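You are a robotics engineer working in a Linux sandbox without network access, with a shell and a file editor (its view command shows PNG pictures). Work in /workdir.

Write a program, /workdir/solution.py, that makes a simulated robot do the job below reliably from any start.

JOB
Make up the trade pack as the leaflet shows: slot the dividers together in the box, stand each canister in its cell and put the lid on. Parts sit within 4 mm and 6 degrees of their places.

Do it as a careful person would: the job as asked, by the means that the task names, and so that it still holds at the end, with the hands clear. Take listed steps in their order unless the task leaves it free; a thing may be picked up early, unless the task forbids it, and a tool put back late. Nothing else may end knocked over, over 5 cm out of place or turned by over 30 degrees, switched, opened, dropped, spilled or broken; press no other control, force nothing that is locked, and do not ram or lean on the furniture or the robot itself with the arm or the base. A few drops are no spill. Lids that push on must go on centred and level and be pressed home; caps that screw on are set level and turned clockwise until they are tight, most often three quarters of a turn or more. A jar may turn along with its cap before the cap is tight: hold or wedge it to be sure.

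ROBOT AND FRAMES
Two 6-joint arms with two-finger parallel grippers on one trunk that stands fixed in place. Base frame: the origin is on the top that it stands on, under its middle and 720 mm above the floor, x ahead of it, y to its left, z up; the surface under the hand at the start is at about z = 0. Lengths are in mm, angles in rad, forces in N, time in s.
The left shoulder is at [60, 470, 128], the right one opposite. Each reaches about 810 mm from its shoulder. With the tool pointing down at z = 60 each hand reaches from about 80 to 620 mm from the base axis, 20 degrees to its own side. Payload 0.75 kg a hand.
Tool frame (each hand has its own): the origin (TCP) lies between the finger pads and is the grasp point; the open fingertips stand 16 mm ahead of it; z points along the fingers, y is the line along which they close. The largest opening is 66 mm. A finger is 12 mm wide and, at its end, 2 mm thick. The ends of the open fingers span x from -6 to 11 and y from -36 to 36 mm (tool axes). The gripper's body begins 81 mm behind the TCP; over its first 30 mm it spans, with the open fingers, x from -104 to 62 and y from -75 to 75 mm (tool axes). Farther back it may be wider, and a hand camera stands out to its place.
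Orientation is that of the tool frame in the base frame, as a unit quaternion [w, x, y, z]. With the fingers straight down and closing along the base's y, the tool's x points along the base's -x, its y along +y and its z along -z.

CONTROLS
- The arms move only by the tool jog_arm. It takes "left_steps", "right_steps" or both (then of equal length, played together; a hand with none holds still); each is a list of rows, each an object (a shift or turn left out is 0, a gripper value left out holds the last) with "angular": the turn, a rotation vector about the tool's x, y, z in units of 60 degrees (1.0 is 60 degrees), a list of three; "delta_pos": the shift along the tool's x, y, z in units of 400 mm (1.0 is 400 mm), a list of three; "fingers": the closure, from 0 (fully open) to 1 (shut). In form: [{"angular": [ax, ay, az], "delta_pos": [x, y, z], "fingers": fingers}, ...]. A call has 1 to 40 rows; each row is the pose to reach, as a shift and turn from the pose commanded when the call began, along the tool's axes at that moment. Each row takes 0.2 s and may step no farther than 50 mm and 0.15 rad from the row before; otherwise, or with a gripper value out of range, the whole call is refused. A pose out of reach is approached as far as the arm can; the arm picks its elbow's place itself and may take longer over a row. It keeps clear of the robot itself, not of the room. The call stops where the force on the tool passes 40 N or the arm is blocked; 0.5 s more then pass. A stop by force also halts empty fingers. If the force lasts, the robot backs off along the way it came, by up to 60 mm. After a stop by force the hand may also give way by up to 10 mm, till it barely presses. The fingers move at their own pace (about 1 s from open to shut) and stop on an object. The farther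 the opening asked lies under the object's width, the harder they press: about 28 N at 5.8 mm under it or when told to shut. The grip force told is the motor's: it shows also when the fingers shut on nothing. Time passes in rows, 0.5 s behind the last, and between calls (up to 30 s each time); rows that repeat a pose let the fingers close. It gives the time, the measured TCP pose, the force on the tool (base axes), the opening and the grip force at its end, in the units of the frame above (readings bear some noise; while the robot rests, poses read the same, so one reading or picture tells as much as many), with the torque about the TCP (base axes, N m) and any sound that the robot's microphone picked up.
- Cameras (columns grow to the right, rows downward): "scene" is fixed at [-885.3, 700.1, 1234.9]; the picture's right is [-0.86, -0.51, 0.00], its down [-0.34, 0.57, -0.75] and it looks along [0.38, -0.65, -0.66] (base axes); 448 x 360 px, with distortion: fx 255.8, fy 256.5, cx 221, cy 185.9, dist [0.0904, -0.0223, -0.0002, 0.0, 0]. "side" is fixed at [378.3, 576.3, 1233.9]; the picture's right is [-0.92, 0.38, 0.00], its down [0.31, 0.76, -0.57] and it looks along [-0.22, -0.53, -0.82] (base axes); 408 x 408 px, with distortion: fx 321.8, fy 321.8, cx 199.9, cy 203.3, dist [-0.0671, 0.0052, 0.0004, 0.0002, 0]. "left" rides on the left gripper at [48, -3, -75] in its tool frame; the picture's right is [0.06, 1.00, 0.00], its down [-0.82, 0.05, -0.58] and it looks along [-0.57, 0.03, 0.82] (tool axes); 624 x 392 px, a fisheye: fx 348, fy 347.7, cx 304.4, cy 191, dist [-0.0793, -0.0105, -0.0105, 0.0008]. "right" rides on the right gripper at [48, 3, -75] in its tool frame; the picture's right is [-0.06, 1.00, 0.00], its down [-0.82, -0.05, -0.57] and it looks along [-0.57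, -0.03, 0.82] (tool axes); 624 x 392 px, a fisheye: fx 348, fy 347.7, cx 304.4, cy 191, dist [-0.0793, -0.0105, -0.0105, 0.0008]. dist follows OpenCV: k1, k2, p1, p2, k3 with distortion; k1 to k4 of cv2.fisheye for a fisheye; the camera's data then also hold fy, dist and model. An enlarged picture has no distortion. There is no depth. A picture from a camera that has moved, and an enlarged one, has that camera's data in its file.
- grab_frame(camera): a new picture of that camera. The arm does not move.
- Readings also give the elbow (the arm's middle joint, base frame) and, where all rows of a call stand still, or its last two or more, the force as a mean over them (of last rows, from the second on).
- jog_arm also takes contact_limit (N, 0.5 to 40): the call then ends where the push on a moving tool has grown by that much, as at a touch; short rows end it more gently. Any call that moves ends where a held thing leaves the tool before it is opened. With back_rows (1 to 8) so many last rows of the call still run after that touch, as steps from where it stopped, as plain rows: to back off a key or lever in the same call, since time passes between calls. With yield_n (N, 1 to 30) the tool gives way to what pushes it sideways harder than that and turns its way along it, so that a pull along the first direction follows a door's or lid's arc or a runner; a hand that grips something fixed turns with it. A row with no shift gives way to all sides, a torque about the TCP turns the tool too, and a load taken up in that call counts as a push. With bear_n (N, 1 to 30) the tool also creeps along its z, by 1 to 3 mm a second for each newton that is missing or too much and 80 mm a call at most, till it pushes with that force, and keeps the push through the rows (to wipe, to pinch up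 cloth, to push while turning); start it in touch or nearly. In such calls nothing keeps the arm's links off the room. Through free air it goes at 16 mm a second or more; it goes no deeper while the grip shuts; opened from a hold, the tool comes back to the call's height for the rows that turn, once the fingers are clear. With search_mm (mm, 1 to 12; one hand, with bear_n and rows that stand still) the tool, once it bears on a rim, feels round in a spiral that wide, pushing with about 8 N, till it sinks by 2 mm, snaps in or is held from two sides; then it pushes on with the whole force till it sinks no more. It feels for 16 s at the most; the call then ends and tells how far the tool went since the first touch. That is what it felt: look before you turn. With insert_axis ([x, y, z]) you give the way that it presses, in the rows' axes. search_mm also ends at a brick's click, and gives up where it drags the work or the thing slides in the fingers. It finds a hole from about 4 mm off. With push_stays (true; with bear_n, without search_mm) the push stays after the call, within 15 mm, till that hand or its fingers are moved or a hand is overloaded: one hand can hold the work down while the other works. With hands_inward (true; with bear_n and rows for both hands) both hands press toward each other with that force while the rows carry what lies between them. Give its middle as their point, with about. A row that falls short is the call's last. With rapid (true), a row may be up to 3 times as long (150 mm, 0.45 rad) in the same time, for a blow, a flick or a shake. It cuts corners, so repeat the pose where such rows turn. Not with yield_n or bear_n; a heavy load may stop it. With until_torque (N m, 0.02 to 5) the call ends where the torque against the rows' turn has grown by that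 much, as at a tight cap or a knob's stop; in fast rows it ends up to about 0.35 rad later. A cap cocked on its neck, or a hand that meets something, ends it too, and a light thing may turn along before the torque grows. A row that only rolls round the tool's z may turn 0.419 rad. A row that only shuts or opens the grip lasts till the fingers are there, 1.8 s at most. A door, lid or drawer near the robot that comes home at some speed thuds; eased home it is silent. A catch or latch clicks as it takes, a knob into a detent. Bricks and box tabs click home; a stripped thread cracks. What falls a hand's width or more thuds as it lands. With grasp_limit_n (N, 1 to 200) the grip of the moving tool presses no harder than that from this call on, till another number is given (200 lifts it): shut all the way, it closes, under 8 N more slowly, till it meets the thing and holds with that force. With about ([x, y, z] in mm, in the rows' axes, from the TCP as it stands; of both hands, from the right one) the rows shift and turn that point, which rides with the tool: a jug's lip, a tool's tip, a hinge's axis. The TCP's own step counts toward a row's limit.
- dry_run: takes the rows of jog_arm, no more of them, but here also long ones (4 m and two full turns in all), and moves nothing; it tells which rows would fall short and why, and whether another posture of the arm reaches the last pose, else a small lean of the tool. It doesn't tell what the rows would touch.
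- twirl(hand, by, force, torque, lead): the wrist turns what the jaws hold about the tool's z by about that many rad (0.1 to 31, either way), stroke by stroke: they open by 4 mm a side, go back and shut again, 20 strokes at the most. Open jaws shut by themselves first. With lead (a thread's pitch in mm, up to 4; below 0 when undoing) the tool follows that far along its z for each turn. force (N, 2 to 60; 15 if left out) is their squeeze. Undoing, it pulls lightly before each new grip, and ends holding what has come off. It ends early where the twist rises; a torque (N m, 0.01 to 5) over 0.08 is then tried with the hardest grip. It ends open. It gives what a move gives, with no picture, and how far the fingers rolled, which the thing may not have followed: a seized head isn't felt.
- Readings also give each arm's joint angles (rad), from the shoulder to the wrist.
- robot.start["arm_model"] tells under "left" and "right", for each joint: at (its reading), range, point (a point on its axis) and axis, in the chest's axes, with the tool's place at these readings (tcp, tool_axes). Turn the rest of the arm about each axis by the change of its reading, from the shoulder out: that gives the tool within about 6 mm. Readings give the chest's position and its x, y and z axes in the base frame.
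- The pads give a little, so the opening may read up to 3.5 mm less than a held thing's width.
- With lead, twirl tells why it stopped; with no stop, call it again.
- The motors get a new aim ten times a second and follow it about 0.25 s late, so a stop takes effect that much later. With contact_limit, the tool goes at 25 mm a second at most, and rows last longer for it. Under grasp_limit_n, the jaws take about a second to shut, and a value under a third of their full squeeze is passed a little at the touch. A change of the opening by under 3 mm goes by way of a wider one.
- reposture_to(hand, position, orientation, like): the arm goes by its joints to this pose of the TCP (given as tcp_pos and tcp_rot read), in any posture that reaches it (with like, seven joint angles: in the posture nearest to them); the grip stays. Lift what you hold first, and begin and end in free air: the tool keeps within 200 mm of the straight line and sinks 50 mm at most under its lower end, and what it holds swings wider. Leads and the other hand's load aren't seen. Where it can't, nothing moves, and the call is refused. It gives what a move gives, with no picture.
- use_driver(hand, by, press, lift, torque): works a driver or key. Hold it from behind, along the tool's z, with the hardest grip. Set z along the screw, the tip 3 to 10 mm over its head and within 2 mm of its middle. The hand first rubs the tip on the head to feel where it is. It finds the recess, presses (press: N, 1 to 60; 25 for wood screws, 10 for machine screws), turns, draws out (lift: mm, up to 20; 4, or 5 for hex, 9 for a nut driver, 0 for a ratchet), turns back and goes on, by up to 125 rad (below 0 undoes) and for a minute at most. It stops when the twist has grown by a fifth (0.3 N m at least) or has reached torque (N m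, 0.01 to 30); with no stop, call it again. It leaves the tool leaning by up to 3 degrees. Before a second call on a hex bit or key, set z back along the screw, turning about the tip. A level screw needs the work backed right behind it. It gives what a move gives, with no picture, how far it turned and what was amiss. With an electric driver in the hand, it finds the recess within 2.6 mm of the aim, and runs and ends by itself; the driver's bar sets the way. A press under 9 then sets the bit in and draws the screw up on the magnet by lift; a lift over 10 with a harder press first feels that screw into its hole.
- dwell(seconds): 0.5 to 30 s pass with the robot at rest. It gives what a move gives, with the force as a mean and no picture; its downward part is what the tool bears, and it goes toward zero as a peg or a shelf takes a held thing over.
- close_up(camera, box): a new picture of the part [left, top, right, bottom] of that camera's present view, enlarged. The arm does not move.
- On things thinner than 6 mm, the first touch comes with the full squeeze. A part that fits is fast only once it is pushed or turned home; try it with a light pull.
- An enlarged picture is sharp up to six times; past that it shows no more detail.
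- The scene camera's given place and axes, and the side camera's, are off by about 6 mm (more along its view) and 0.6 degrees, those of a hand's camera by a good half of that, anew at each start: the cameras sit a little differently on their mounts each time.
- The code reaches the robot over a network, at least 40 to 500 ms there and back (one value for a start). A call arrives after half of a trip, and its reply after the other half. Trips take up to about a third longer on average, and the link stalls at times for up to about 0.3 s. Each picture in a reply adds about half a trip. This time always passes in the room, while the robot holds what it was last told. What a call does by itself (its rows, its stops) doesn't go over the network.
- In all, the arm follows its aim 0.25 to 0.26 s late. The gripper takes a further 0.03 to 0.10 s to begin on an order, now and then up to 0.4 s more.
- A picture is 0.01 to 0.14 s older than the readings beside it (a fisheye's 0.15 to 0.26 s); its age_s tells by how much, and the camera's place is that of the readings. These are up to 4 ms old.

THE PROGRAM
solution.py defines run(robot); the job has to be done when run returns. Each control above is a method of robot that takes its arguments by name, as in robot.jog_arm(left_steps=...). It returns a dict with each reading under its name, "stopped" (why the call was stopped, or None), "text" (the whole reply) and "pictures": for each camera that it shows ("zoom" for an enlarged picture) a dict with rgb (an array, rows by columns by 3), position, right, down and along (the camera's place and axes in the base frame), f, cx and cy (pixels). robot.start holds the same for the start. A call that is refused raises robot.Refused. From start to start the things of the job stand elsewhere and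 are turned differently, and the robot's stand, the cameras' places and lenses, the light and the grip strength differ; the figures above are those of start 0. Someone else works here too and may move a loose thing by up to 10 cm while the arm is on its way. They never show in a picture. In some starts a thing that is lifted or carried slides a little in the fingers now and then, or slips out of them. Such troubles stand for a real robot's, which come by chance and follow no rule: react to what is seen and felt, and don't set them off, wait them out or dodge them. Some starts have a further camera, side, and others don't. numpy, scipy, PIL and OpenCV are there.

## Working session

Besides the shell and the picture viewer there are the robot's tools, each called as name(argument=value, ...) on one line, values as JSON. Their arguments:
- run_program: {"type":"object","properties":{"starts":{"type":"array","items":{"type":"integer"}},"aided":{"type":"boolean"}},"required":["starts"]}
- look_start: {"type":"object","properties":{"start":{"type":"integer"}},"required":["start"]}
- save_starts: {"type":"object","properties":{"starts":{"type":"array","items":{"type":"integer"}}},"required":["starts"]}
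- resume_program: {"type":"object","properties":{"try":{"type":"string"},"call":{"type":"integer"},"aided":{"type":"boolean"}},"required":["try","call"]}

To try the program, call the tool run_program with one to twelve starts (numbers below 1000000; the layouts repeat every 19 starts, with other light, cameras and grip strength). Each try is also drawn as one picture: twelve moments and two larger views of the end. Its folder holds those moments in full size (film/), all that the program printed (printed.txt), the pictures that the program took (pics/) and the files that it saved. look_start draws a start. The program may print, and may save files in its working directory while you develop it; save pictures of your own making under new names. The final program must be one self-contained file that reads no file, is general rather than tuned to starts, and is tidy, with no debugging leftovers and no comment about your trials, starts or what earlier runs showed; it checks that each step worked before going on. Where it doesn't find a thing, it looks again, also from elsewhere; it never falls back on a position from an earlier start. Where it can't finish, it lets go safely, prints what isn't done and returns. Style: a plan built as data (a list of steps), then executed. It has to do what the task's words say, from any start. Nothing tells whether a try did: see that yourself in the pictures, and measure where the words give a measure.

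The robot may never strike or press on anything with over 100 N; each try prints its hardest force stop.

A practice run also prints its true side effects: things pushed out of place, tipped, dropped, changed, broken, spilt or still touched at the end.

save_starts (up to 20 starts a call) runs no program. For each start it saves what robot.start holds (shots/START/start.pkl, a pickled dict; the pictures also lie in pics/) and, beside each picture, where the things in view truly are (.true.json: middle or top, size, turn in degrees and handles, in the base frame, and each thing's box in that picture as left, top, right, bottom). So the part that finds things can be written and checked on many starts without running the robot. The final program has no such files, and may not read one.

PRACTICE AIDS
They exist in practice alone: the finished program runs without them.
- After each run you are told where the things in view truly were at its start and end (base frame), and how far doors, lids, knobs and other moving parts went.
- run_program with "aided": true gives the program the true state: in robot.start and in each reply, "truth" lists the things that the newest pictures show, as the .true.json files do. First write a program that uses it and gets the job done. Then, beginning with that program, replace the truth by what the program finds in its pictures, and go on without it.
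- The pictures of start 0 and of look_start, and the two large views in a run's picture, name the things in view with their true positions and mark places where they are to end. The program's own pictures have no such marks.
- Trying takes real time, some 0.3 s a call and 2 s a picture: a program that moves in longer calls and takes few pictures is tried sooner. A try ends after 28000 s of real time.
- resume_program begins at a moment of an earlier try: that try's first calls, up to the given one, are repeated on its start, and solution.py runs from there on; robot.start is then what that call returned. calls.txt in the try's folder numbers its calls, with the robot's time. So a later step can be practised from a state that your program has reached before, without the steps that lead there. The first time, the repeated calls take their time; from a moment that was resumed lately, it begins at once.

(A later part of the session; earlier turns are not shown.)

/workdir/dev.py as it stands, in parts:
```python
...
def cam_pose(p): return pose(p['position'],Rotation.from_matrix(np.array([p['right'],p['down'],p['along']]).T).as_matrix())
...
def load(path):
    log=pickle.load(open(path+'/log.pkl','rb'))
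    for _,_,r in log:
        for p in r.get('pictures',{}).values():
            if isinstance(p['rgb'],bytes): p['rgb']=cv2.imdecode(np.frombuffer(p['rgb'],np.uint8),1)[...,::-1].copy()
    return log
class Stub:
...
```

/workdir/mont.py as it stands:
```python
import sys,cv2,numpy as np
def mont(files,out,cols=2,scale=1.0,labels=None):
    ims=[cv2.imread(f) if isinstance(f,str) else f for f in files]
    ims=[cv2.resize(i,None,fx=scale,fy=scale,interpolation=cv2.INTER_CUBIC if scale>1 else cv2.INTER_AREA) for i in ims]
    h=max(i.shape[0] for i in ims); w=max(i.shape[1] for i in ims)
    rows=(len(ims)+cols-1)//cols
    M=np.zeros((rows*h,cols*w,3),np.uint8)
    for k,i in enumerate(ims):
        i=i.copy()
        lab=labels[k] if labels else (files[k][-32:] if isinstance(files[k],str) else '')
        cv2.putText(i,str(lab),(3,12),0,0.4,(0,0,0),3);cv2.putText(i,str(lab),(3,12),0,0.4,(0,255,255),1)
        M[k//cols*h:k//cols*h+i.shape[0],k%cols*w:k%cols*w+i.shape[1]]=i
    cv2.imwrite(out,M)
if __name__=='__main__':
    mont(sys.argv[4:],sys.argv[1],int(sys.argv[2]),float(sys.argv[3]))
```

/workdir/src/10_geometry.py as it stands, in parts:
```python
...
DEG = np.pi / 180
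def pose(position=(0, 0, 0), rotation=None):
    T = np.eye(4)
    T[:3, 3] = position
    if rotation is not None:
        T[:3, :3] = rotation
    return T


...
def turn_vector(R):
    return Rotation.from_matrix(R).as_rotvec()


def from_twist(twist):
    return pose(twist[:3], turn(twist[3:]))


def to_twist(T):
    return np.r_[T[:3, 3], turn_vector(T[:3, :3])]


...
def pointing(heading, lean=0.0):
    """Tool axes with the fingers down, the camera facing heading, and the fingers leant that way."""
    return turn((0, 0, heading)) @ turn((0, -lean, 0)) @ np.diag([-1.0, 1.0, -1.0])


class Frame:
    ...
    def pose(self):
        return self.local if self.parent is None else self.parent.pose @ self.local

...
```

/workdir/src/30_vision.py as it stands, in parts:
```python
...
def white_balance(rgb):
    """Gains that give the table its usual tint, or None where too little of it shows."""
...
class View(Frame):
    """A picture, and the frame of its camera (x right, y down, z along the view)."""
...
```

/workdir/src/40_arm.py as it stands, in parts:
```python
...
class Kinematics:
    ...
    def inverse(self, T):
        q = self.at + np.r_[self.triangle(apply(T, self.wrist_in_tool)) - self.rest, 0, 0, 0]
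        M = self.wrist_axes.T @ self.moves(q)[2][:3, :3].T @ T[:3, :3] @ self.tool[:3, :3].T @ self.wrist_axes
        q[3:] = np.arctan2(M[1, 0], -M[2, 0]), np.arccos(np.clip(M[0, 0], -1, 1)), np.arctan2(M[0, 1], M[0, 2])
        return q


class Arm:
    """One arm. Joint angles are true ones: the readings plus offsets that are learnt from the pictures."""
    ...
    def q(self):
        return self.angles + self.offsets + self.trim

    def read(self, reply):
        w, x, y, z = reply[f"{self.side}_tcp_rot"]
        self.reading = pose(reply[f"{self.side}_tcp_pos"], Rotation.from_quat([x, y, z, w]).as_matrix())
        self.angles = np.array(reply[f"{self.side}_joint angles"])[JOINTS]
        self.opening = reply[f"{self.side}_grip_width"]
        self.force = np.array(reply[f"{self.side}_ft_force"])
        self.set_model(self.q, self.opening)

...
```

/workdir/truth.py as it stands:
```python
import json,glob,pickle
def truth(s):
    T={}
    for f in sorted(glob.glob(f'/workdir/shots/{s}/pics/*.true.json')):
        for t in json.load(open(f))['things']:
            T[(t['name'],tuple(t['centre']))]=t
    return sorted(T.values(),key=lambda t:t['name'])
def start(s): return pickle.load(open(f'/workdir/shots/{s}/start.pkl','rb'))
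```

run_program(starts=[95,96,97,98,99,100,101,102,103,104], aided=true)

```text
start 95: the program ran to its end; ended at 58 s after 28 calls; force stops 0; side effects: none; picture: runs/008_start95/film.png
truly, at the start (base frame, mm): trade box middle [158.0, 101.0, 29.0], turned 93.0 degrees; long divider middle [457.0, 257.0, 40.0], turned -108.0 degrees; short divider middle [414.0, 271.0, 40.0], turned -108.0 degrees; short divider middle [371.0, 284.0, 40.0], turned -108.0 degrees; red canister middle [327.0, -140.0, 47.0], turned 7.0 degrees; red canister middle [388.0, -221.0, 47.0], turned -35.0 degrees; yellow canister middle [450.0, -240.0, 47.0], turned 0.0 degrees; yellow canister middle [112.0, -269.0, 47.0], turned 16.0 degrees; blue canister middle [554.0, -165.0, 47.0], turned -80.0 degrees; blue canister middle [246.0, -233.0, 47.0], turned 27.0 degrees; trade box lid middle [394.0, 23.0, 42.0], turned -144.0 degrees; divider rack middle [414.0, 271.0, 12.0], turned -108.0 degrees; leaflet middle [614.0, 134.0, 133.0], turned -89.0 degrees
truly, at the end (base frame, mm): trade box middle [158.0, 101.0, 29.0], turned 93.0 degrees; long divider middle [457.0, 257.0, 40.0], turned -108.0 degrees; short divider middle [414.0, 271.0, 40.0], turned -108.0 degrees; short divider middle [371.0, 284.0, 40.0], turned -108.0 degrees; red canister middle [327.0, -140.0, 47.0], turned 7.0 degrees; red canister middle [388.0, -221.0, 47.0], turned -35.0 degrees; yellow canister middle [450.0, -240.0, 47.0], turned 0.0 degrees; yellow canister middle [112.0, -269.0, 47.0], turned 16.0 degrees; blue canister middle [554.0, -165.0, 47.0], turned -80.0 degrees; blue canister middle [246.0, -233.0, 47.0], turned 27.0 degrees; trade box lid middle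 [394.0, 23.0, 42.0], turned -144.0 degrees; divider rack middle [414.0, 271.0, 12.0], turned -108.0 degrees
real 51 s cpu 0 s

start 96: the program ran to its end; ended at 55 s after 28 calls; force stops 0; side effects: none; picture: runs/008_start96/film.png
truly, at the start (base frame, mm): trade box middle [436.0, -72.0, 29.0], turned 91.0 degrees; long divider middle [405.0, 186.0, 40.0], turned -94.0 degrees; short divider middle [360.0, 189.0, 40.0], turned -94.0 degrees; short divider middle [315.0, 192.0, 40.0], turned -94.0 degrees; red canister middle [213.0, -49.0, 47.0], turned 105.0 degrees; red canister middle [331.0, -282.0, 47.0], turned 104.0 degrees; yellow canister middle [278.0, -101.0, 47.0], turned -122.0 degrees; yellow canister middle [326.0, 16.0, 47.0], turned 19.0 degrees; blue canister middle [444.0, -411.0, 47.0], turned -27.0 degrees; blue canister middle [180.0, -358.0, 47.0], turned -128.0 degrees; trade box lid middle [592.0, -210.0, 42.0], turned 103.0 degrees; divider rack middle [360.0, 189.0, 12.0], turned -94.0 degrees; leaflet middle [623.0, 153.0, 133.0], turned -87.0 degrees
truly, at the end (base frame, mm): trade box middle [436.0, -72.0, 29.0], turned 91.0 degrees; long divider middle [405.0, 186.0, 40.0], turned -94.0 degrees; short divider middle [360.0, 189.0, 40.0], turned -94.0 degrees; short divider middle [315.0, 192.0, 40.0], turned -94.0 degrees; red canister middle [213.0, -49.0, 47.0], turned 105.0 degrees; red canister middle [331.0, -282.0, 47.0], turned 104.0 degrees; yellow canister middle [278.0, -101.0, 47.0], turned -122.0 degrees; yellow canister middle [326.0, 16.0, 47.0], turned 19.0 degrees; blue canister middle [444.0, -411.0, 47.0], turned -27.0 degrees; blue canister middle [180.0, -358.0, 47.0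], turned -128.0 degrees; trade box lid middle [592.0, -210.0, 42.0], turned 103.0 degrees; divider rack middle [360.0, 189.0, 12.0], turned -94.0 degrees
real 49 s cpu 0 s

start 97: the program ran to its end; ended at 58 s after 28 calls; force stops 0; side effects: none; picture: runs/008_start97/film.png
truly, at the start (base frame, mm): trade box middle [249.0, -75.0, 29.0], turned -79.0 degrees; long divider middle [346.0, 132.0, 40.0], turned -101.0 degrees; short divider middle [302.0, 140.0, 40.0], turned -101.0 degrees; short divider middle [258.0, 148.0, 40.0], turned -101.0 degrees; red canister middle [67.0, -208.0, 47.0], turned -83.0 degrees; red canister middle [40.0, -306.0, 47.0], turned -110.0 degrees; yellow canister middle [355.0, -234.0, 47.0], turned 120.0 degrees; yellow canister middle [-28.0, -347.0, 47.0], turned -124.0 degrees; blue canister middle [176.0, -246.0, 47.0], turned 144.0 degrees; blue canister middle [518.0, -277.0, 47.0], turned 156.0 degrees; trade box lid middle [268.0, -452.0, 42.0], turned 96.0 degrees; divider rack middle [302.0, 140.0, 12.0], turned -101.0 degrees
truly, at the end (base frame, mm): trade box middle [249.0, -75.0, 29.0], turned -79.0 degrees; long divider middle [346.0, 132.0, 40.0], turned -101.0 degrees; short divider middle [302.0, 140.0, 40.0], turned -101.0 degrees; short divider middle [258.0, 148.0, 40.0], turned -101.0 degrees; red canister middle [67.0, -208.0, 47.0], turned -83.0 degrees; red canister middle [40.0, -306.0, 47.0], turned -110.0 degrees; yellow canister middle [355.0, -234.0, 47.0], turned 120.0 degrees; yellow canister middle [-28.0, -347.0, 47.0], turned -124.0 degrees; blue canister middle [176.0, -246.0, 47.0], turned 144.0 degrees; blue canister middle [518.0, -277.0, 47.0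], turned 156.0 degrees; trade box lid middle [268.0, -452.0, 42.0], turned 96.0 degrees; divider rack middle [302.0, 140.0, 12.0], turned -101.0 degrees
real 50 s cpu 0 s

start 98: the program ran to its end; ended at 52 s after 28 calls; force stops 0; side effects: none; picture: runs/008_start98/film.png
truly, at the start (base frame, mm): trade box middle [212.0, -27.0, 29.0], turned 94.0 degrees; long divider middle [244.0, 201.0, 40.0], turned -66.0 degrees; short divider middle [203.0, 183.0, 40.0], turned -66.0 degrees; short divider middle [162.0, 164.0, 40.0], turned -66.0 degrees; red canister middle [322.0, -23.0, 47.0], turned -70.0 degrees; red canister middle [85.0, -326.0, 47.0], turned -58.0 degrees; yellow canister middle [257.0, -221.0, 47.0], turned -22.0 degrees; yellow canister middle [321.0, -114.0, 47.0], turned -67.0 degrees; blue canister middle [226.0, -319.0, 47.0], turned -173.0 degrees; blue canister middle [180.0, -201.0, 47.0], turned -81.0 degrees; trade box lid middle [399.0, -344.0, 42.0], turned 108.0 degrees; divider rack middle [203.0, 183.0, 12.0], turned -66.0 degrees; leaflet middle [555.0, 7.0, 133.0], turned -95.0 degrees
truly, at the end (base frame, mm): trade box middle [212.0, -27.0, 29.0], turned 94.0 degrees; long divider middle [244.0, 201.0, 40.0], turned -66.0 degrees; short divider middle [203.0, 183.0, 40.0], turned -66.0 degrees; short divider middle [162.0, 164.0, 40.0], turned -66.0 degrees; red canister middle [322.0, -23.0, 47.0], turned -70.0 degrees; red canister middle [85.0, -326.0, 47.0], turned -58.0 degrees; yellow canister middle [257.0, -221.0, 47.0], turned -22.0 degrees; yellow canister middle [321.0, -114.0, 47.0], turned -67.0 degrees; blue canister middle [226.0, -319.0, 47.0], turned -173.0 degrees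; blue canister middle [180.0, -201.0, 47.0], turned -81.0 degrees; trade box lid middle [399.0, -344.0, 42.0], turned 108.0 degrees; divider rack middle [203.0, 183.0, 12.0], turned -66.0 degrees
real 50 s cpu 0 s

start 99: the program ran to its end; ended at 58 s after 28 calls; force stops 0; side effects: none; picture: runs/008_start99/film.png
truly, at the start (base frame, mm): trade box middle [282.0, 26.0, 29.0], turned -107.0 degrees; long divider middle [324.0, 217.0, 40.0], turned -111.0 degrees; short divider middle [282.0, 232.0, 40.0], turned -111.0 degrees; short divider middle [240.0, 248.0, 40.0], turned -111.0 degrees; red canister middle [152.0, -58.0, 47.0], turned -73.0 degrees; red canister middle [130.0, -355.0, 47.0], turned 175.0 degrees; yellow canister middle [158.0, 91.0, 47.0], turned -76.0 degrees; yellow canister middle [221.0, -247.0, 47.0], turned -142.0 degrees; blue canister middle [388.0, 53.0, 47.0], turned -81.0 degrees; blue canister middle [329.0, -125.0, 47.0], turned 23.0 degrees; trade box lid middle [381.0, -275.0, 42.0], turned 146.0 degrees; divider rack middle [282.0, 232.0, 12.0], turned -111.0 degrees; leaflet middle [537.0, 136.0, 133.0], turned -88.0 degrees
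truly, at the end (base frame, mm): trade box middle [282.0, 26.0, 29.0], turned -107.0 degrees; long divider middle [324.0, 217.0, 40.0], turned -111.0 degrees; short divider middle [282.0, 232.0, 40.0], turned -111.0 degrees; short divider middle [240.0, 248.0, 40.0], turned -111.0 degrees; red canister middle [152.0, -58.0, 47.0], turned -73.0 degrees; red canister middle [130.0, -355.0, 47.0], turned 175.0 degrees; yellow canister middle [158.0, 91.0, 47.0], turned -76.0 degrees; yellow canister middle [221.0, -247.0, 47.0], turned -142.0 degrees; blue canister middle [388.0, 53.0, 47.0], turned -81.0 degrees; blue canister middle [329.0, -125.0, 47.0], turned 23.0 degrees; trade box lid middle [381.0, -275.0, 42.0], turned 146.0 degrees; divider rack middle [282.0, 232.0, 12.0], turned -111.0 degrees; leaflet middle [537.0, 136.0, 133.0], turned -88.0 degrees
real 51 s cpu 0 s

start 100: the program ran to its end; ended at 63 s after 28 calls; force stops 0; side effects: none; picture: runs/008_start100/film.png
truly, at the start (base frame, mm): trade box middle [218.0, 18.0, 29.0], turned -77.0 degrees; long divider middle [420.0, 174.0, 40.0], turned -83.0 degrees; short divider middle [375.0, 168.0, 40.0], turned -83.0 degrees; short divider middle [331.0, 163.0, 40.0], turned -83.0 degrees; red canister middle [169.0, 143.0, 47.0], turned -64.0 degrees; red canister middle [350.0, -254.0, 47.0], turned -3.0 degrees; yellow canister middle [421.0, -107.0, 47.0], turned 81.0 degrees; yellow canister middle [314.0, -170.0, 47.0], turned 31.0 degrees; blue canister middle [236.0, -214.0, 47.0], turned 111.0 degrees; blue canister middle [122.0, -185.0, 47.0], turned 174.0 degrees; trade box lid middle [523.0, -211.0, 42.0], turned -96.0 degrees; divider rack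 middle [375.0, 168.0, 12.0], turned -83.0 degrees; leaflet middle [594.0, 160.0, 133.0], turned -90.0 degrees
truly, at the end (base frame, mm): trade box middle [218.0, 18.0, 29.0], turned -77.0 degrees; long divider middle [420.0, 174.0, 40.0], turned -83.0 degrees; short divider middle [375.0, 168.0, 40.0], turned -83.0 degrees; short divider middle [331.0, 163.0, 40.0], turned -83.0 degrees; red canister middle [169.0, 143.0, 47.0], turned -64.0 degrees; red canister middle [350.0, -254.0, 47.0], turned -3.0 degrees; yellow canister middle [421.0, -107.0, 47.0], turned 81.0 degrees; yellow canister middle [314.0, -170.0, 47.0], turned 31.0 degrees; blue canister middle [236.0, -214.0, 47.0], turned 111.0 degrees; blue canister middle [122.0, -185.0, 47.0], turned 174.0 degrees; trade box lid middle [523.0, -211.0, 42.0], turned -96.0 degrees; divider rack middle [375.0, 168.0, 12.0], turned -83.0 degrees
real 50 s cpu 0 s

start 101: the program ran to its end; ended at 57 s after 28 calls; force stops 0; side effects: none; picture: runs/008_start101/film.png
truly, at the start (base frame, mm): trade box middle [268.0, 49.0, 29.0], turned 81.0 degrees; long divider middle [334.0, 265.0, 40.0], turned -92.0 degrees; short divider middle [289.0, 266.0, 40.0], turned -92.0 degrees; short divider middle [244.0, 267.0, 40.0], turned -92.0 degrees; red canister middle [209.0, -259.0, 47.0], turned 170.0 degrees; red canister middle [121.0, 6.0, 47.0], turned -104.0 degrees; yellow canister middle [123.0, 166.0, 47.0], turned -161.0 degrees; yellow canister middle [108.0, -66.0, 47.0], turned -93.0 degrees; blue canister middle [-2.0, -117.0, 47.0], turned 108.0 degrees; blue canister middle [247.0, -103.0, 47.0], turned 170.0 degrees; trade box lid middle [419.0, -114.0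, 42.0], turned -170.0 degrees; leaflet middle [487.0, 210.0, 133.0], turned -91.0 degrees; divider rack middle [289.0, 266.0, 12.0], turned -92.0 degrees
truly, at the end (base frame, mm): trade box middle [268.0, 49.0, 29.0], turned 81.0 degrees; long divider middle [334.0, 265.0, 40.0], turned -92.0 degrees; short divider middle [289.0, 266.0, 40.0], turned -92.0 degrees; short divider middle [244.0, 267.0, 40.0], turned -92.0 degrees; red canister middle [209.0, -259.0, 47.0], turned 170.0 degrees; red canister middle [121.0, 6.0, 47.0], turned -104.0 degrees; yellow canister middle [123.0, 166.0, 47.0], turned -161.0 degrees; yellow canister middle [108.0, -66.0, 47.0], turned -93.0 degrees; blue canister middle [-2.0, -117.0, 47.0], turned 108.0 degrees; blue canister middle [247.0, -103.0, 47.0], turned 170.0 degrees; trade box lid middle [419.0, -114.0, 42.0], turned -170.0 degrees; divider rack middle [289.0, 266.0, 12.0], turned -92.0 degrees; leaflet middle [487.0, 210.0, 133.0], turned -91.0 degrees
real 54 s cpu 0 s

start 102: the program ran to its end; ended at 64 s after 28 calls; force stops 0; side effects: none; picture: runs/008_start102/film.png
truly, at the start (base frame, mm): trade box middle [173.0, 36.0, 29.0], turned 89.0 degrees; long divider middle [227.0, 211.0, 40.0], turned -127.0 degrees; short divider middle [191.0, 238.0, 40.0], turned -127.0 degrees; short divider middle [155.0, 265.0, 40.0], turned -127.0 degrees; red canister middle [109.0, -147.0, 47.0], turned -158.0 degrees; red canister middle [151.0, -76.0, 47.0], turned -171.0 degrees; yellow canister middle [278.0, -322.0, 47.0], turned -25.0 degrees; yellow canister middle [98.0, -311.0, 47.0], turned -149.0 degrees; blue canister middle [480.0, -97.0, 47.0], turned 134.0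 degrees; blue canister middle [190.0, -196.0, 47.0], turned -63.0 degrees; trade box lid middle [306.0, -182.0, 42.0], turned -77.0 degrees; leaflet middle [431.0, 195.0, 133.0], turned -93.0 degrees; divider rack middle [191.0, 238.0, 12.0], turned -127.0 degrees
truly, at the end (base frame, mm): trade box middle [173.0, 36.0, 29.0], turned 89.0 degrees; long divider middle [227.0, 211.0, 40.0], turned -127.0 degrees; short divider middle [191.0, 238.0, 40.0], turned -127.0 degrees; short divider middle [155.0, 265.0, 40.0], turned -127.0 degrees; red canister middle [109.0, -147.0, 47.0], turned -158.0 degrees; red canister middle [151.0, -76.0, 47.0], turned -171.0 degrees; yellow canister middle [278.0, -322.0, 47.0], turned -25.0 degrees; yellow canister middle [98.0, -311.0, 47.0], turned -149.0 degrees; blue canister middle [480.0, -97.0, 47.0], turned 134.0 degrees; blue canister middle [190.0, -196.0, 47.0], turned -63.0 degrees; trade box lid middle [306.0, -182.0, 42.0], turned -77.0 degrees; divider rack middle [191.0, 238.0, 12.0], turned -127.0 degrees; leaflet middle [431.0, 195.0, 133.0], turned -93.0 degrees
real 52 s cpu 0 s

start 103: the program ran to its end; ended at 58 s after 28 calls; force stops 0; side effects: none; picture: runs/008_start103/film.png
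truly, at the start (base frame, mm): trade box middle [251.0, 120.0, 29.0], turned 2.0 degrees; long divider middle [298.0, 310.0, 40.0], turned -96.0 degrees; short divider middle [253.0, 315.0, 40.0], turned -96.0 degrees; short divider middle [208.0, 319.0, 40.0], turned -96.0 degrees; red canister middle [264.0, -125.0, 47.0], turned 57.0 degrees; red canister middle [125.0, -9.0, 47.0], turned 55.0 degrees; yellow canister middle [380.0, -171.0, 47.0], turned -118.0 degrees; yellow canister middle [343.0, -76.0, 47.0], turned 102.0 degrees; blue canister middle [411.0, -243.0, 47.0], turned -142.0 degrees; blue canister middle [251.0, -3.0, 47.0], turned 63.0 degrees; trade box lid middle [90.0, -241.0, 42.0], turned -97.0 degrees; leaflet middle [531.0, 104.0, 133.0], turned -105.0 degrees; divider rack middle [253.0, 315.0, 12.0], turned -96.0 degrees
truly, at the end (base frame, mm): trade box middle [251.0, 120.0, 29.0], turned 2.0 degrees; long divider middle [298.0, 310.0, 40.0], turned -96.0 degrees; short divider middle [253.0, 315.0, 40.0], turned -96.0 degrees; short divider middle [208.0, 319.0, 40.0], turned -96.0 degrees; red canister middle [264.0, -125.0, 47.0], turned 57.0 degrees; red canister middle [125.0, -9.0, 47.0], turned 55.0 degrees; yellow canister middle [380.0, -171.0, 47.0], turned -118.0 degrees; yellow canister middle [343.0, -76.0, 47.0], turned 102.0 degrees; blue canister middle [411.0, -243.0, 47.0], turned -142.0 degrees; blue canister middle [251.0, -3.0, 47.0], turned 63.0 degrees; trade box lid middle [90.0, -241.0, 42.0], turned -97.0 degrees; divider rack middle [253.0, 315.0, 12.0], turned -96.0 degrees
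real 42 s cpu 0 s

start 104: the program ran to its end; ended at 57 s after 28 calls; force stops 0; side effects: none; picture: runs/008_start104/film.png
truly, at the start (base frame, mm): trade box middle [277.0, 76.0, 29.0], turned -22.0 degrees; long divider middle [450.0, 244.0, 40.0], turned -120.0 degrees; short divider middle [411.0, 267.0, 40.0], turned -120.0 degrees; short divider middle [373.0, 290.0, 40.0], turned -120.0 degrees; red canister middle [337.0, -268.0, 47.0], turned 71.0 degrees; red canister middle [336.0, -359.0, 47.0], turned 0.0 degrees; yellow canister middle [114.0, -223.0, 47.0], turned 26.0 degrees; yellow canister middle [138.0, -84.0, 47.0], turned -3.0 degrees; blue canister middle [414.0, 98.0, 47.0], turned 100.0 degrees; blue canister middle [489.0, 39.0, 47.0], turned 147.0 degrees; trade box lid middle [514.0, -210.0, 42.0], turned 49.0 degrees; divider rack middle [411.0, 267.0, 12.0], turned -120.0 degrees; leaflet middle [631.0, 121.0, 133.0], turned -90.0 degrees
truly, at the end (base frame, mm): trade box middle [277.0, 76.0, 29.0], turned -22.0 degrees; long divider middle [450.0, 244.0, 40.0], turned -120.0 degrees; short divider middle [411.0, 267.0, 40.0], turned -120.0 degrees; short divider middle [373.0, 290.0, 40.0], turned -120.0 degrees; red canister middle [337.0, -268.0, 47.0], turned 71.0 degrees; red canister middle [336.0, -359.0, 47.0], turned 0.0 degrees; yellow canister middle [114.0, -223.0, 47.0], turned 26.0 degrees; yellow canister middle [138.0, -84.0, 47.0], turned -3.0 degrees; blue canister middle [414.0, 98.0, 47.0], turned 100.0 degrees; blue canister middle [489.0, 39.0, 47.0], turned 147.0 degrees; trade box lid middle [514.0, -210.0, 42.0], turned 49.0 degrees; divider rack middle [411.0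, 267.0, 12.0], turned -120.0 degrees
real 39 s cpu 0 s
```

```bash
cd /workdir && cat runs/008_start97/notes.txt; ls runs/008_start97/pics; python3 mont.py v/a.png 3 0.8 $(ls runs/008_start97/pics/*.png | grep -v 000_)
```

```text
[1] left [-3.08  0.76  2.35] [  0.53   3.03   2.59  -3.03 -10.91   8.35]
[2] right [-2.82 -0.52  0.25] [ 0.54  5.   -4.56 -1.88 -4.9   3.52]
[3] left [ 0.88 -0.32  0.08] [15.57 -0.27  3.38 -9.27 -8.35  9.78]
[5] left [-8.32 -1.39 -3.6 ] [  4.4   -2.01   5.31 -18.73  11.74  -0.96]
[7] left [-0.69 -7.68  3.41] [ 12.94  14.9   -2.54 -15.12  -0.18  12.94]
[9] left [ 0.42  4.48 -3.09] [  6.59   7.68   3.13 -16.41   5.    10.4 ]
[11] left [-4.58  0.6  -0.88] [ 11.38  11.18  -7.14 -13.15  -1.66  12.26]
[13] left [-1.7  -4.34 -0.53] [  9.33  -1.82   6.6  -12.55  -1.07   8.86]
[15] left [-4.89 -1.44 -2.5 ] [ 11.86   7.86 -10.81  -5.58  -2.97   3.21]
[16] right [0.05 0.59 0.8 ] [  6.05  -1.28   0.04  -3.09 -11.35   3.53]
[18] right [-6.44 -0.98 -2.16] [  2.08   1.42   1.27 -10.61  11.98  -2.87]
[20] right [-0.1   5.22  2.9 ] [ 8.95  9.33  0.22 -8.01  0.03 11.48]
[22] right [ 0.97 -3.87 -4.46] [  5.8   -0.81   5.76 -11.27   4.13   7.28]
[24] right [-4.86 -1.49  1.45] [ 8.48  6.7   0.35 -8.82 -6.49 11.19]
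[26] right [-3.    3.79 -2.36] [11.29 -5.05  6.6  -8.09  1.32 11.8 ]
[28] right [-4.74 -1.36 -1.94] [ -0.17   7.59 -10.97  -0.97   1.42  -8.68]
000_left.json
000_left.png
000_right.json
000_right.png
000_scene.json
000_scene.png
000_side.json
000_side.png
005_left.json
005_left.png
007_left.json
007_left.png
010_left.json
010_left.png
012_left.json
012_left.png
015_left.json
015_left.png
017_left.json
017_left.png
021_right.json
021_right.png
024_right.json
024_right.png
026_right.json
026_right.png
029_right.json
029_right.png
031_right.json
031_right.png
034_right.json
034_right.png
```

View /workdir/v/a.png

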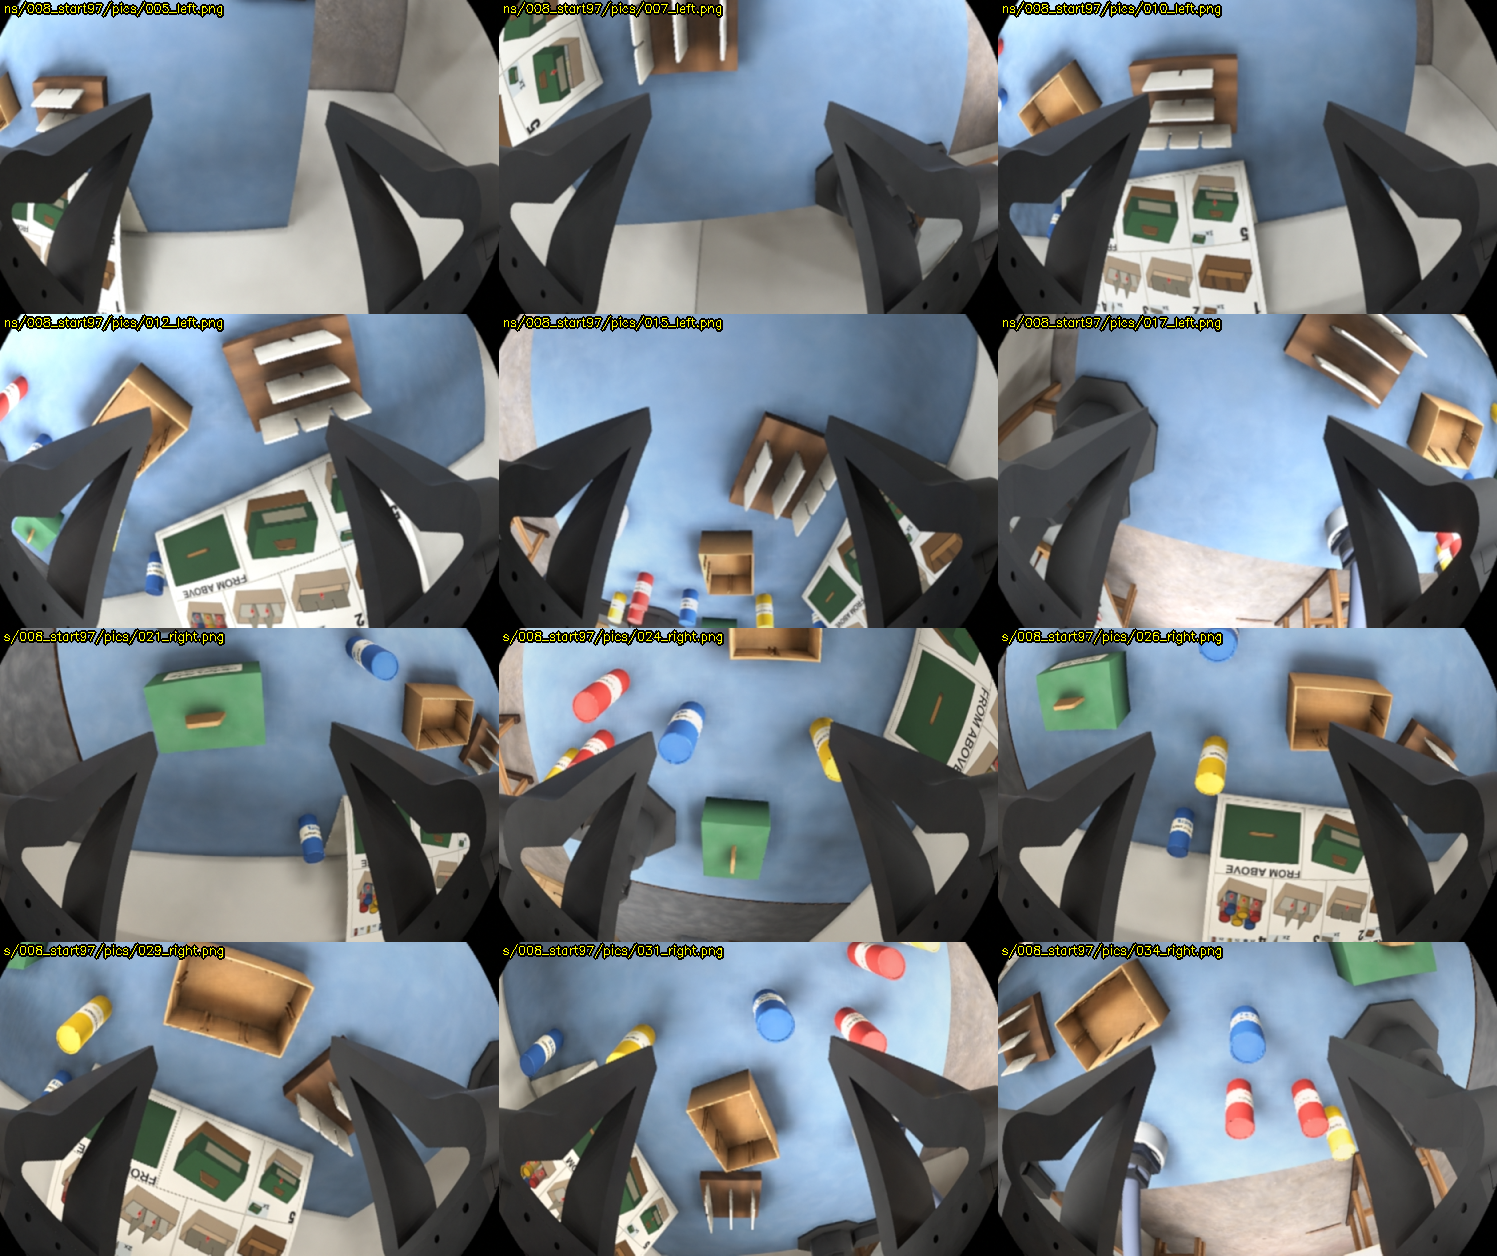

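```bash
cd /workdir && cat > t1.py <<'E'
from dev import *
from scipy.optimize import least_squares
for s in range(95,105):
    L=load(f'runs/008_start{s}')
    for side in ('left','right'):
        a=Arm(Stub(L[0][2]),side);C0=a.command.copy();M=np.eye(4);D=[(M,a.angles)]
        for m,kw,r in L:
            if m=='jog_arm' and side+'_steps' in kw:
                row=kw[side+'_steps'][-1];M=M@from_twist(np.r_[np.array(row['delta_pos'])*400,np.array(row['angular'])*60*DEG]);a.read(r);D.append((M,a.angles))
        def res(x): return np.array([q-a.kinematics.inverse(C0@from_twist(x[:6])@M)-np.r_[0,x[6],x[7],0,0,0] for M,q in D])
        o=least_squares(lambda x:res(x).ravel(),np.zeros(8),x_scale=[1,1,1,.01,.01,.01,.01,.01])
        C=C0@from_twist(o.x[:6]);V=pose(C0[:3,3],pointing(0))
        r0=res(np.r_[to_twist(inv(C0)@V),0,0])
        print(s,side,C0[:3,3],turn_vector(C0[:3,:3]@pointing(0).T)/DEG,'->',C[:3,3],turn_vector(C[:3,:3]@pointing(0).T)/DEG,o.x[6:]*1e3,res(o.x).std(0)*1e3)
E
python3 t1.py; grep -h -i -A3 "reposture" runs/00[2-7]*/calls.txt runs/00[2-7]*/printed.txt | cut -c1-260 | head -20
```

```text
95 left [337.7  99.3 223.4] [ 0.8   0.57 -0.46] -> [337.71  99.74 231.29] [-0.09 -0.2  -0.45] [8.16 5.31] [3.19 5.63 5.14 1.24 4.35 2.97]
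95 right [ 321.8 -145.5  256.1] [-0.57  0.46  0.34] -> [ 320.59 -146.29  262.45] [ 0.24 -0.21  0.41] [10.37  2.94] [5.49 4.69 4.81 2.36 4.32 7.45]
96 left [347.3  60.  223.3] [ 0.69  0.46 -0.34] -> [347.09  60.77 231.99] [-0.18 -0.17 -0.26] [6.43 7.53] [3.3  5.31 4.7  1.73 4.31 3.2 ]
96 right [ 316.  -273.9  303.2] [-0.46  0.46  0.11] -> [ 314.97 -275.12  306.19] [-0.32  0.01  0.09] [7.98 0.84] [2.71 5.47 6.39 2.49 3.79 5.12]
97 left [396.5 469.5 262.5] [0.11 0.8  0.  ] -> [396.99 469.44 268.18] [ 0.1  -0.16  0.  ] [9.85 5.63] [3.17 5.44 6.04 1.71 4.83 3.93]
97 right [ 322.6 -372.9  268.6] [-0.34  0.46  0.  ] -> [ 322.34 -373.24  272.51] [-0.18 -0.3   0.07] [10.04  2.93] [2.65 4.52 4.61 1.74 5.62 5.14]
98 left [395.8 469.6 220.2] [0.11 0.69 0.  ] -> [396.11 470.09 224.26] [ 0.16 -0.09 -0.06] [10.13  1.41] [5.05 4.65 5.61 2.92 3.96 5.91]
98 right [ 410.6 -370.1  225.2] [-0.46  0.69  0.11] -> [ 410.36 -371.34  229.52] [-0.21 -0.14  0.11] [13.44 -1.84] [5.1  4.41 5.05 2.78 4.12 5.66]
99 left [325.  136.5 224. ] [ 0.69  0.46 -0.34] -> [324.72 137.55 228.7 ] [ 0.09  0.01 -0.34] [8.93 0.12] [3.03 7.7  7.75 3.18 3.02 4.  ]
99 right [ 395.6 -470.8  218.4] [0.   0.69 0.11] -> [ 396.08 -472.09  222.76] [ 0.   -0.13  0.24] [11.54  1.3 ] [7.09 5.69 5.71 2.65 4.69 8.38]
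100 left [327.5 130.4 223.7] [ 0.8   0.57 -0.34] -> [327.16 130.89 227.13] [ 0.35  0.22 -0.28] [4.61 0.95] [3.49 4.7  5.52 2.7  3.16 5.48]
100 right [ 364.5 -203.4  224.5] [-0.46  0.57  0.11] -> [ 364.13 -204.3   229.84] [-0.03 -0.02  0.15] [8.7 2.5] [4.09 5.03 7.4  1.67 5.25 4.96]
101 left [363.1 205.6 224.6] [ 0.57  0.57 -0.23] -> [362.86 206.22 229.86] [ 0.06 -0.16 -0.27] [8.88 2.27] [3.11 4.77 4.23 1.62 4.57 4.7 ]
101 right [ 327.3 -132.   224.5] [-0.57  0.34  0.34] -> [ 327.68 -131.67  229.68] [ 0.1  -0.16  0.34] [5.34 4.76] [2.6  6.93 5.83 1.8  4.25 5.14]
102 left [287.   22.1 222.9] [ 0.8   0.34 -0.46] -> [286.4   22.9  232.85] [-0.3  -0.21 -0.53] [7.94 8.42] [6.16 5.77 6.98 2.86 2.67 6.27]
102 right [ 354.7 -219.4  224.4] [-0.57  0.57  0.23] -> [ 354.81 -219.25  230.09] [-0.01 -0.07  0.24] [8.05 4.2 ] [3.46 4.55 3.91 2.3  4.17 3.35]
103 left [330.6 122.1 223.3] [ 0.8   0.57 -0.34] -> [329.69 123.27 230.1 ] [-0.04  0.02 -0.32] [10.28  1.51] [2.03 5.35 6.57 1.91 3.52 4.11]
103 right [ 318.5 -150.5  224.4] [-0.69  0.57  0.23] -> [ 318.04 -151.31  228.75] [-0.12  0.04  0.38] [8.12 1.23] [4.43 4.86 5.94 3.63 3.44 4.98]
104 left [321.9 144.3 224.2] [ 0.69  0.46 -0.34] -> [322.25 145.41 227.41] [ 0.34  0.15 -0.25] [4.03 1.68] [3.03 5.35 5.92 2.15 4.26 3.81]
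104 right [ 320.9 -146.7  264.2] [-0.46  0.46  0.34] -> [ 320.73 -147.22  268.29] [-0.01  0.06  0.42] [4.49 3.51] [3.74 5.09 6.93 2.91 3.44 5.19]
2 4.1 s reposture_to
3 4.6 s grab_frame
4 5.3 s close_up
5 6.1 s close_up
--
7 8.6 s reposture_to
8 9.0 s grab_frame
9 9.7 s close_up
10 10.5 s close_up
11 12.7 s reposture_to
12 13.2 s grab_frame
13 13.8 s close_up
14 15.2 s grab_frame
--
17 19.1 s reposture_to
18 19.6 s grab_frame
19 20.3 s close_up
20 22.5 s reposture_to
21 24.8 s reposture_to
22 25.2 s grab_frame
```

```bash
cd /workdir && cat > t2.py <<'E'
from dev import *
PAL=dict(brown=(30,90,160),green=(0,200,0),red=(0,0,255),yellow=(0,255,255),blue=(255,0,0),black=(70,70,70),white=(255,255,255))
ims=[]
for s,k in ((95,9),(96,10),(98,9),(99,3),(100,10),(101,9),(102,3),(103,9),(104,10),(97,11)):
    L=load(f'runs/008_start{s}');P=[p for m,kw,r in L if m=='grab_frame' for p in r['pictures'].values()]
    p=P[k];g=white_balance(p['rgb']);print(s,[None if (w:=white_balance(q['rgb'])) is None else w.round(2).tolist() for q in P[(k//6)*6:(k//6)*6+6:2]])
    v=View(p,cam_pose(p),gains=g)
    m=sum(v.colours[c][...,None]*np.array(PAL[c]) for c in PAL).clip(0,255).astype(np.uint8)
    ims+=[p['rgb'][...,::-1],m]
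mont(ims,'v/a.png',4,.62)
E
python3 t2.py
```

```text
95 [[0.91, 1.02, 1.07], [0.91, 1.02, 1.07], [0.91, 1.02, 1.07]]
96 [[0.88, 1.0, 1.12], [0.88, 1.0, 1.12], [0.88, 1.0, 1.12]]
98 [[0.96, 1.01, 1.03], [0.95, 1.02, 1.03], [0.95, 1.02, 1.03]]
99 [[0.86, 1.01, 1.13], [0.86, 1.01, 1.13], [0.86, 1.01, 1.13]]
100 [[0.92, 1.01, 1.07], [0.92, 1.01, 1.07], [0.92, 1.01, 1.07]]
101 [[0.92, 1.01, 1.07], [0.92, 1.01, 1.07], [0.92, 1.01, 1.07]]
102 [[0.92, 1.0, 1.08], [0.92, 1.0, 1.08], [0.91, 1.0, 1.09]]
103 [[0.97, 1.0, 1.02], [0.97, 1.0, 1.02], [0.97, 1.0, 1.03]]
104 [[0.9, 1.0, 1.09], [0.9, 1.0, 1.1], [0.9, 1.0, 1.1]]
97 [[0.95, 1.0, 1.05], [0.95, 1.0, 1.05], [0.94, 1.0, 1.05]]
```

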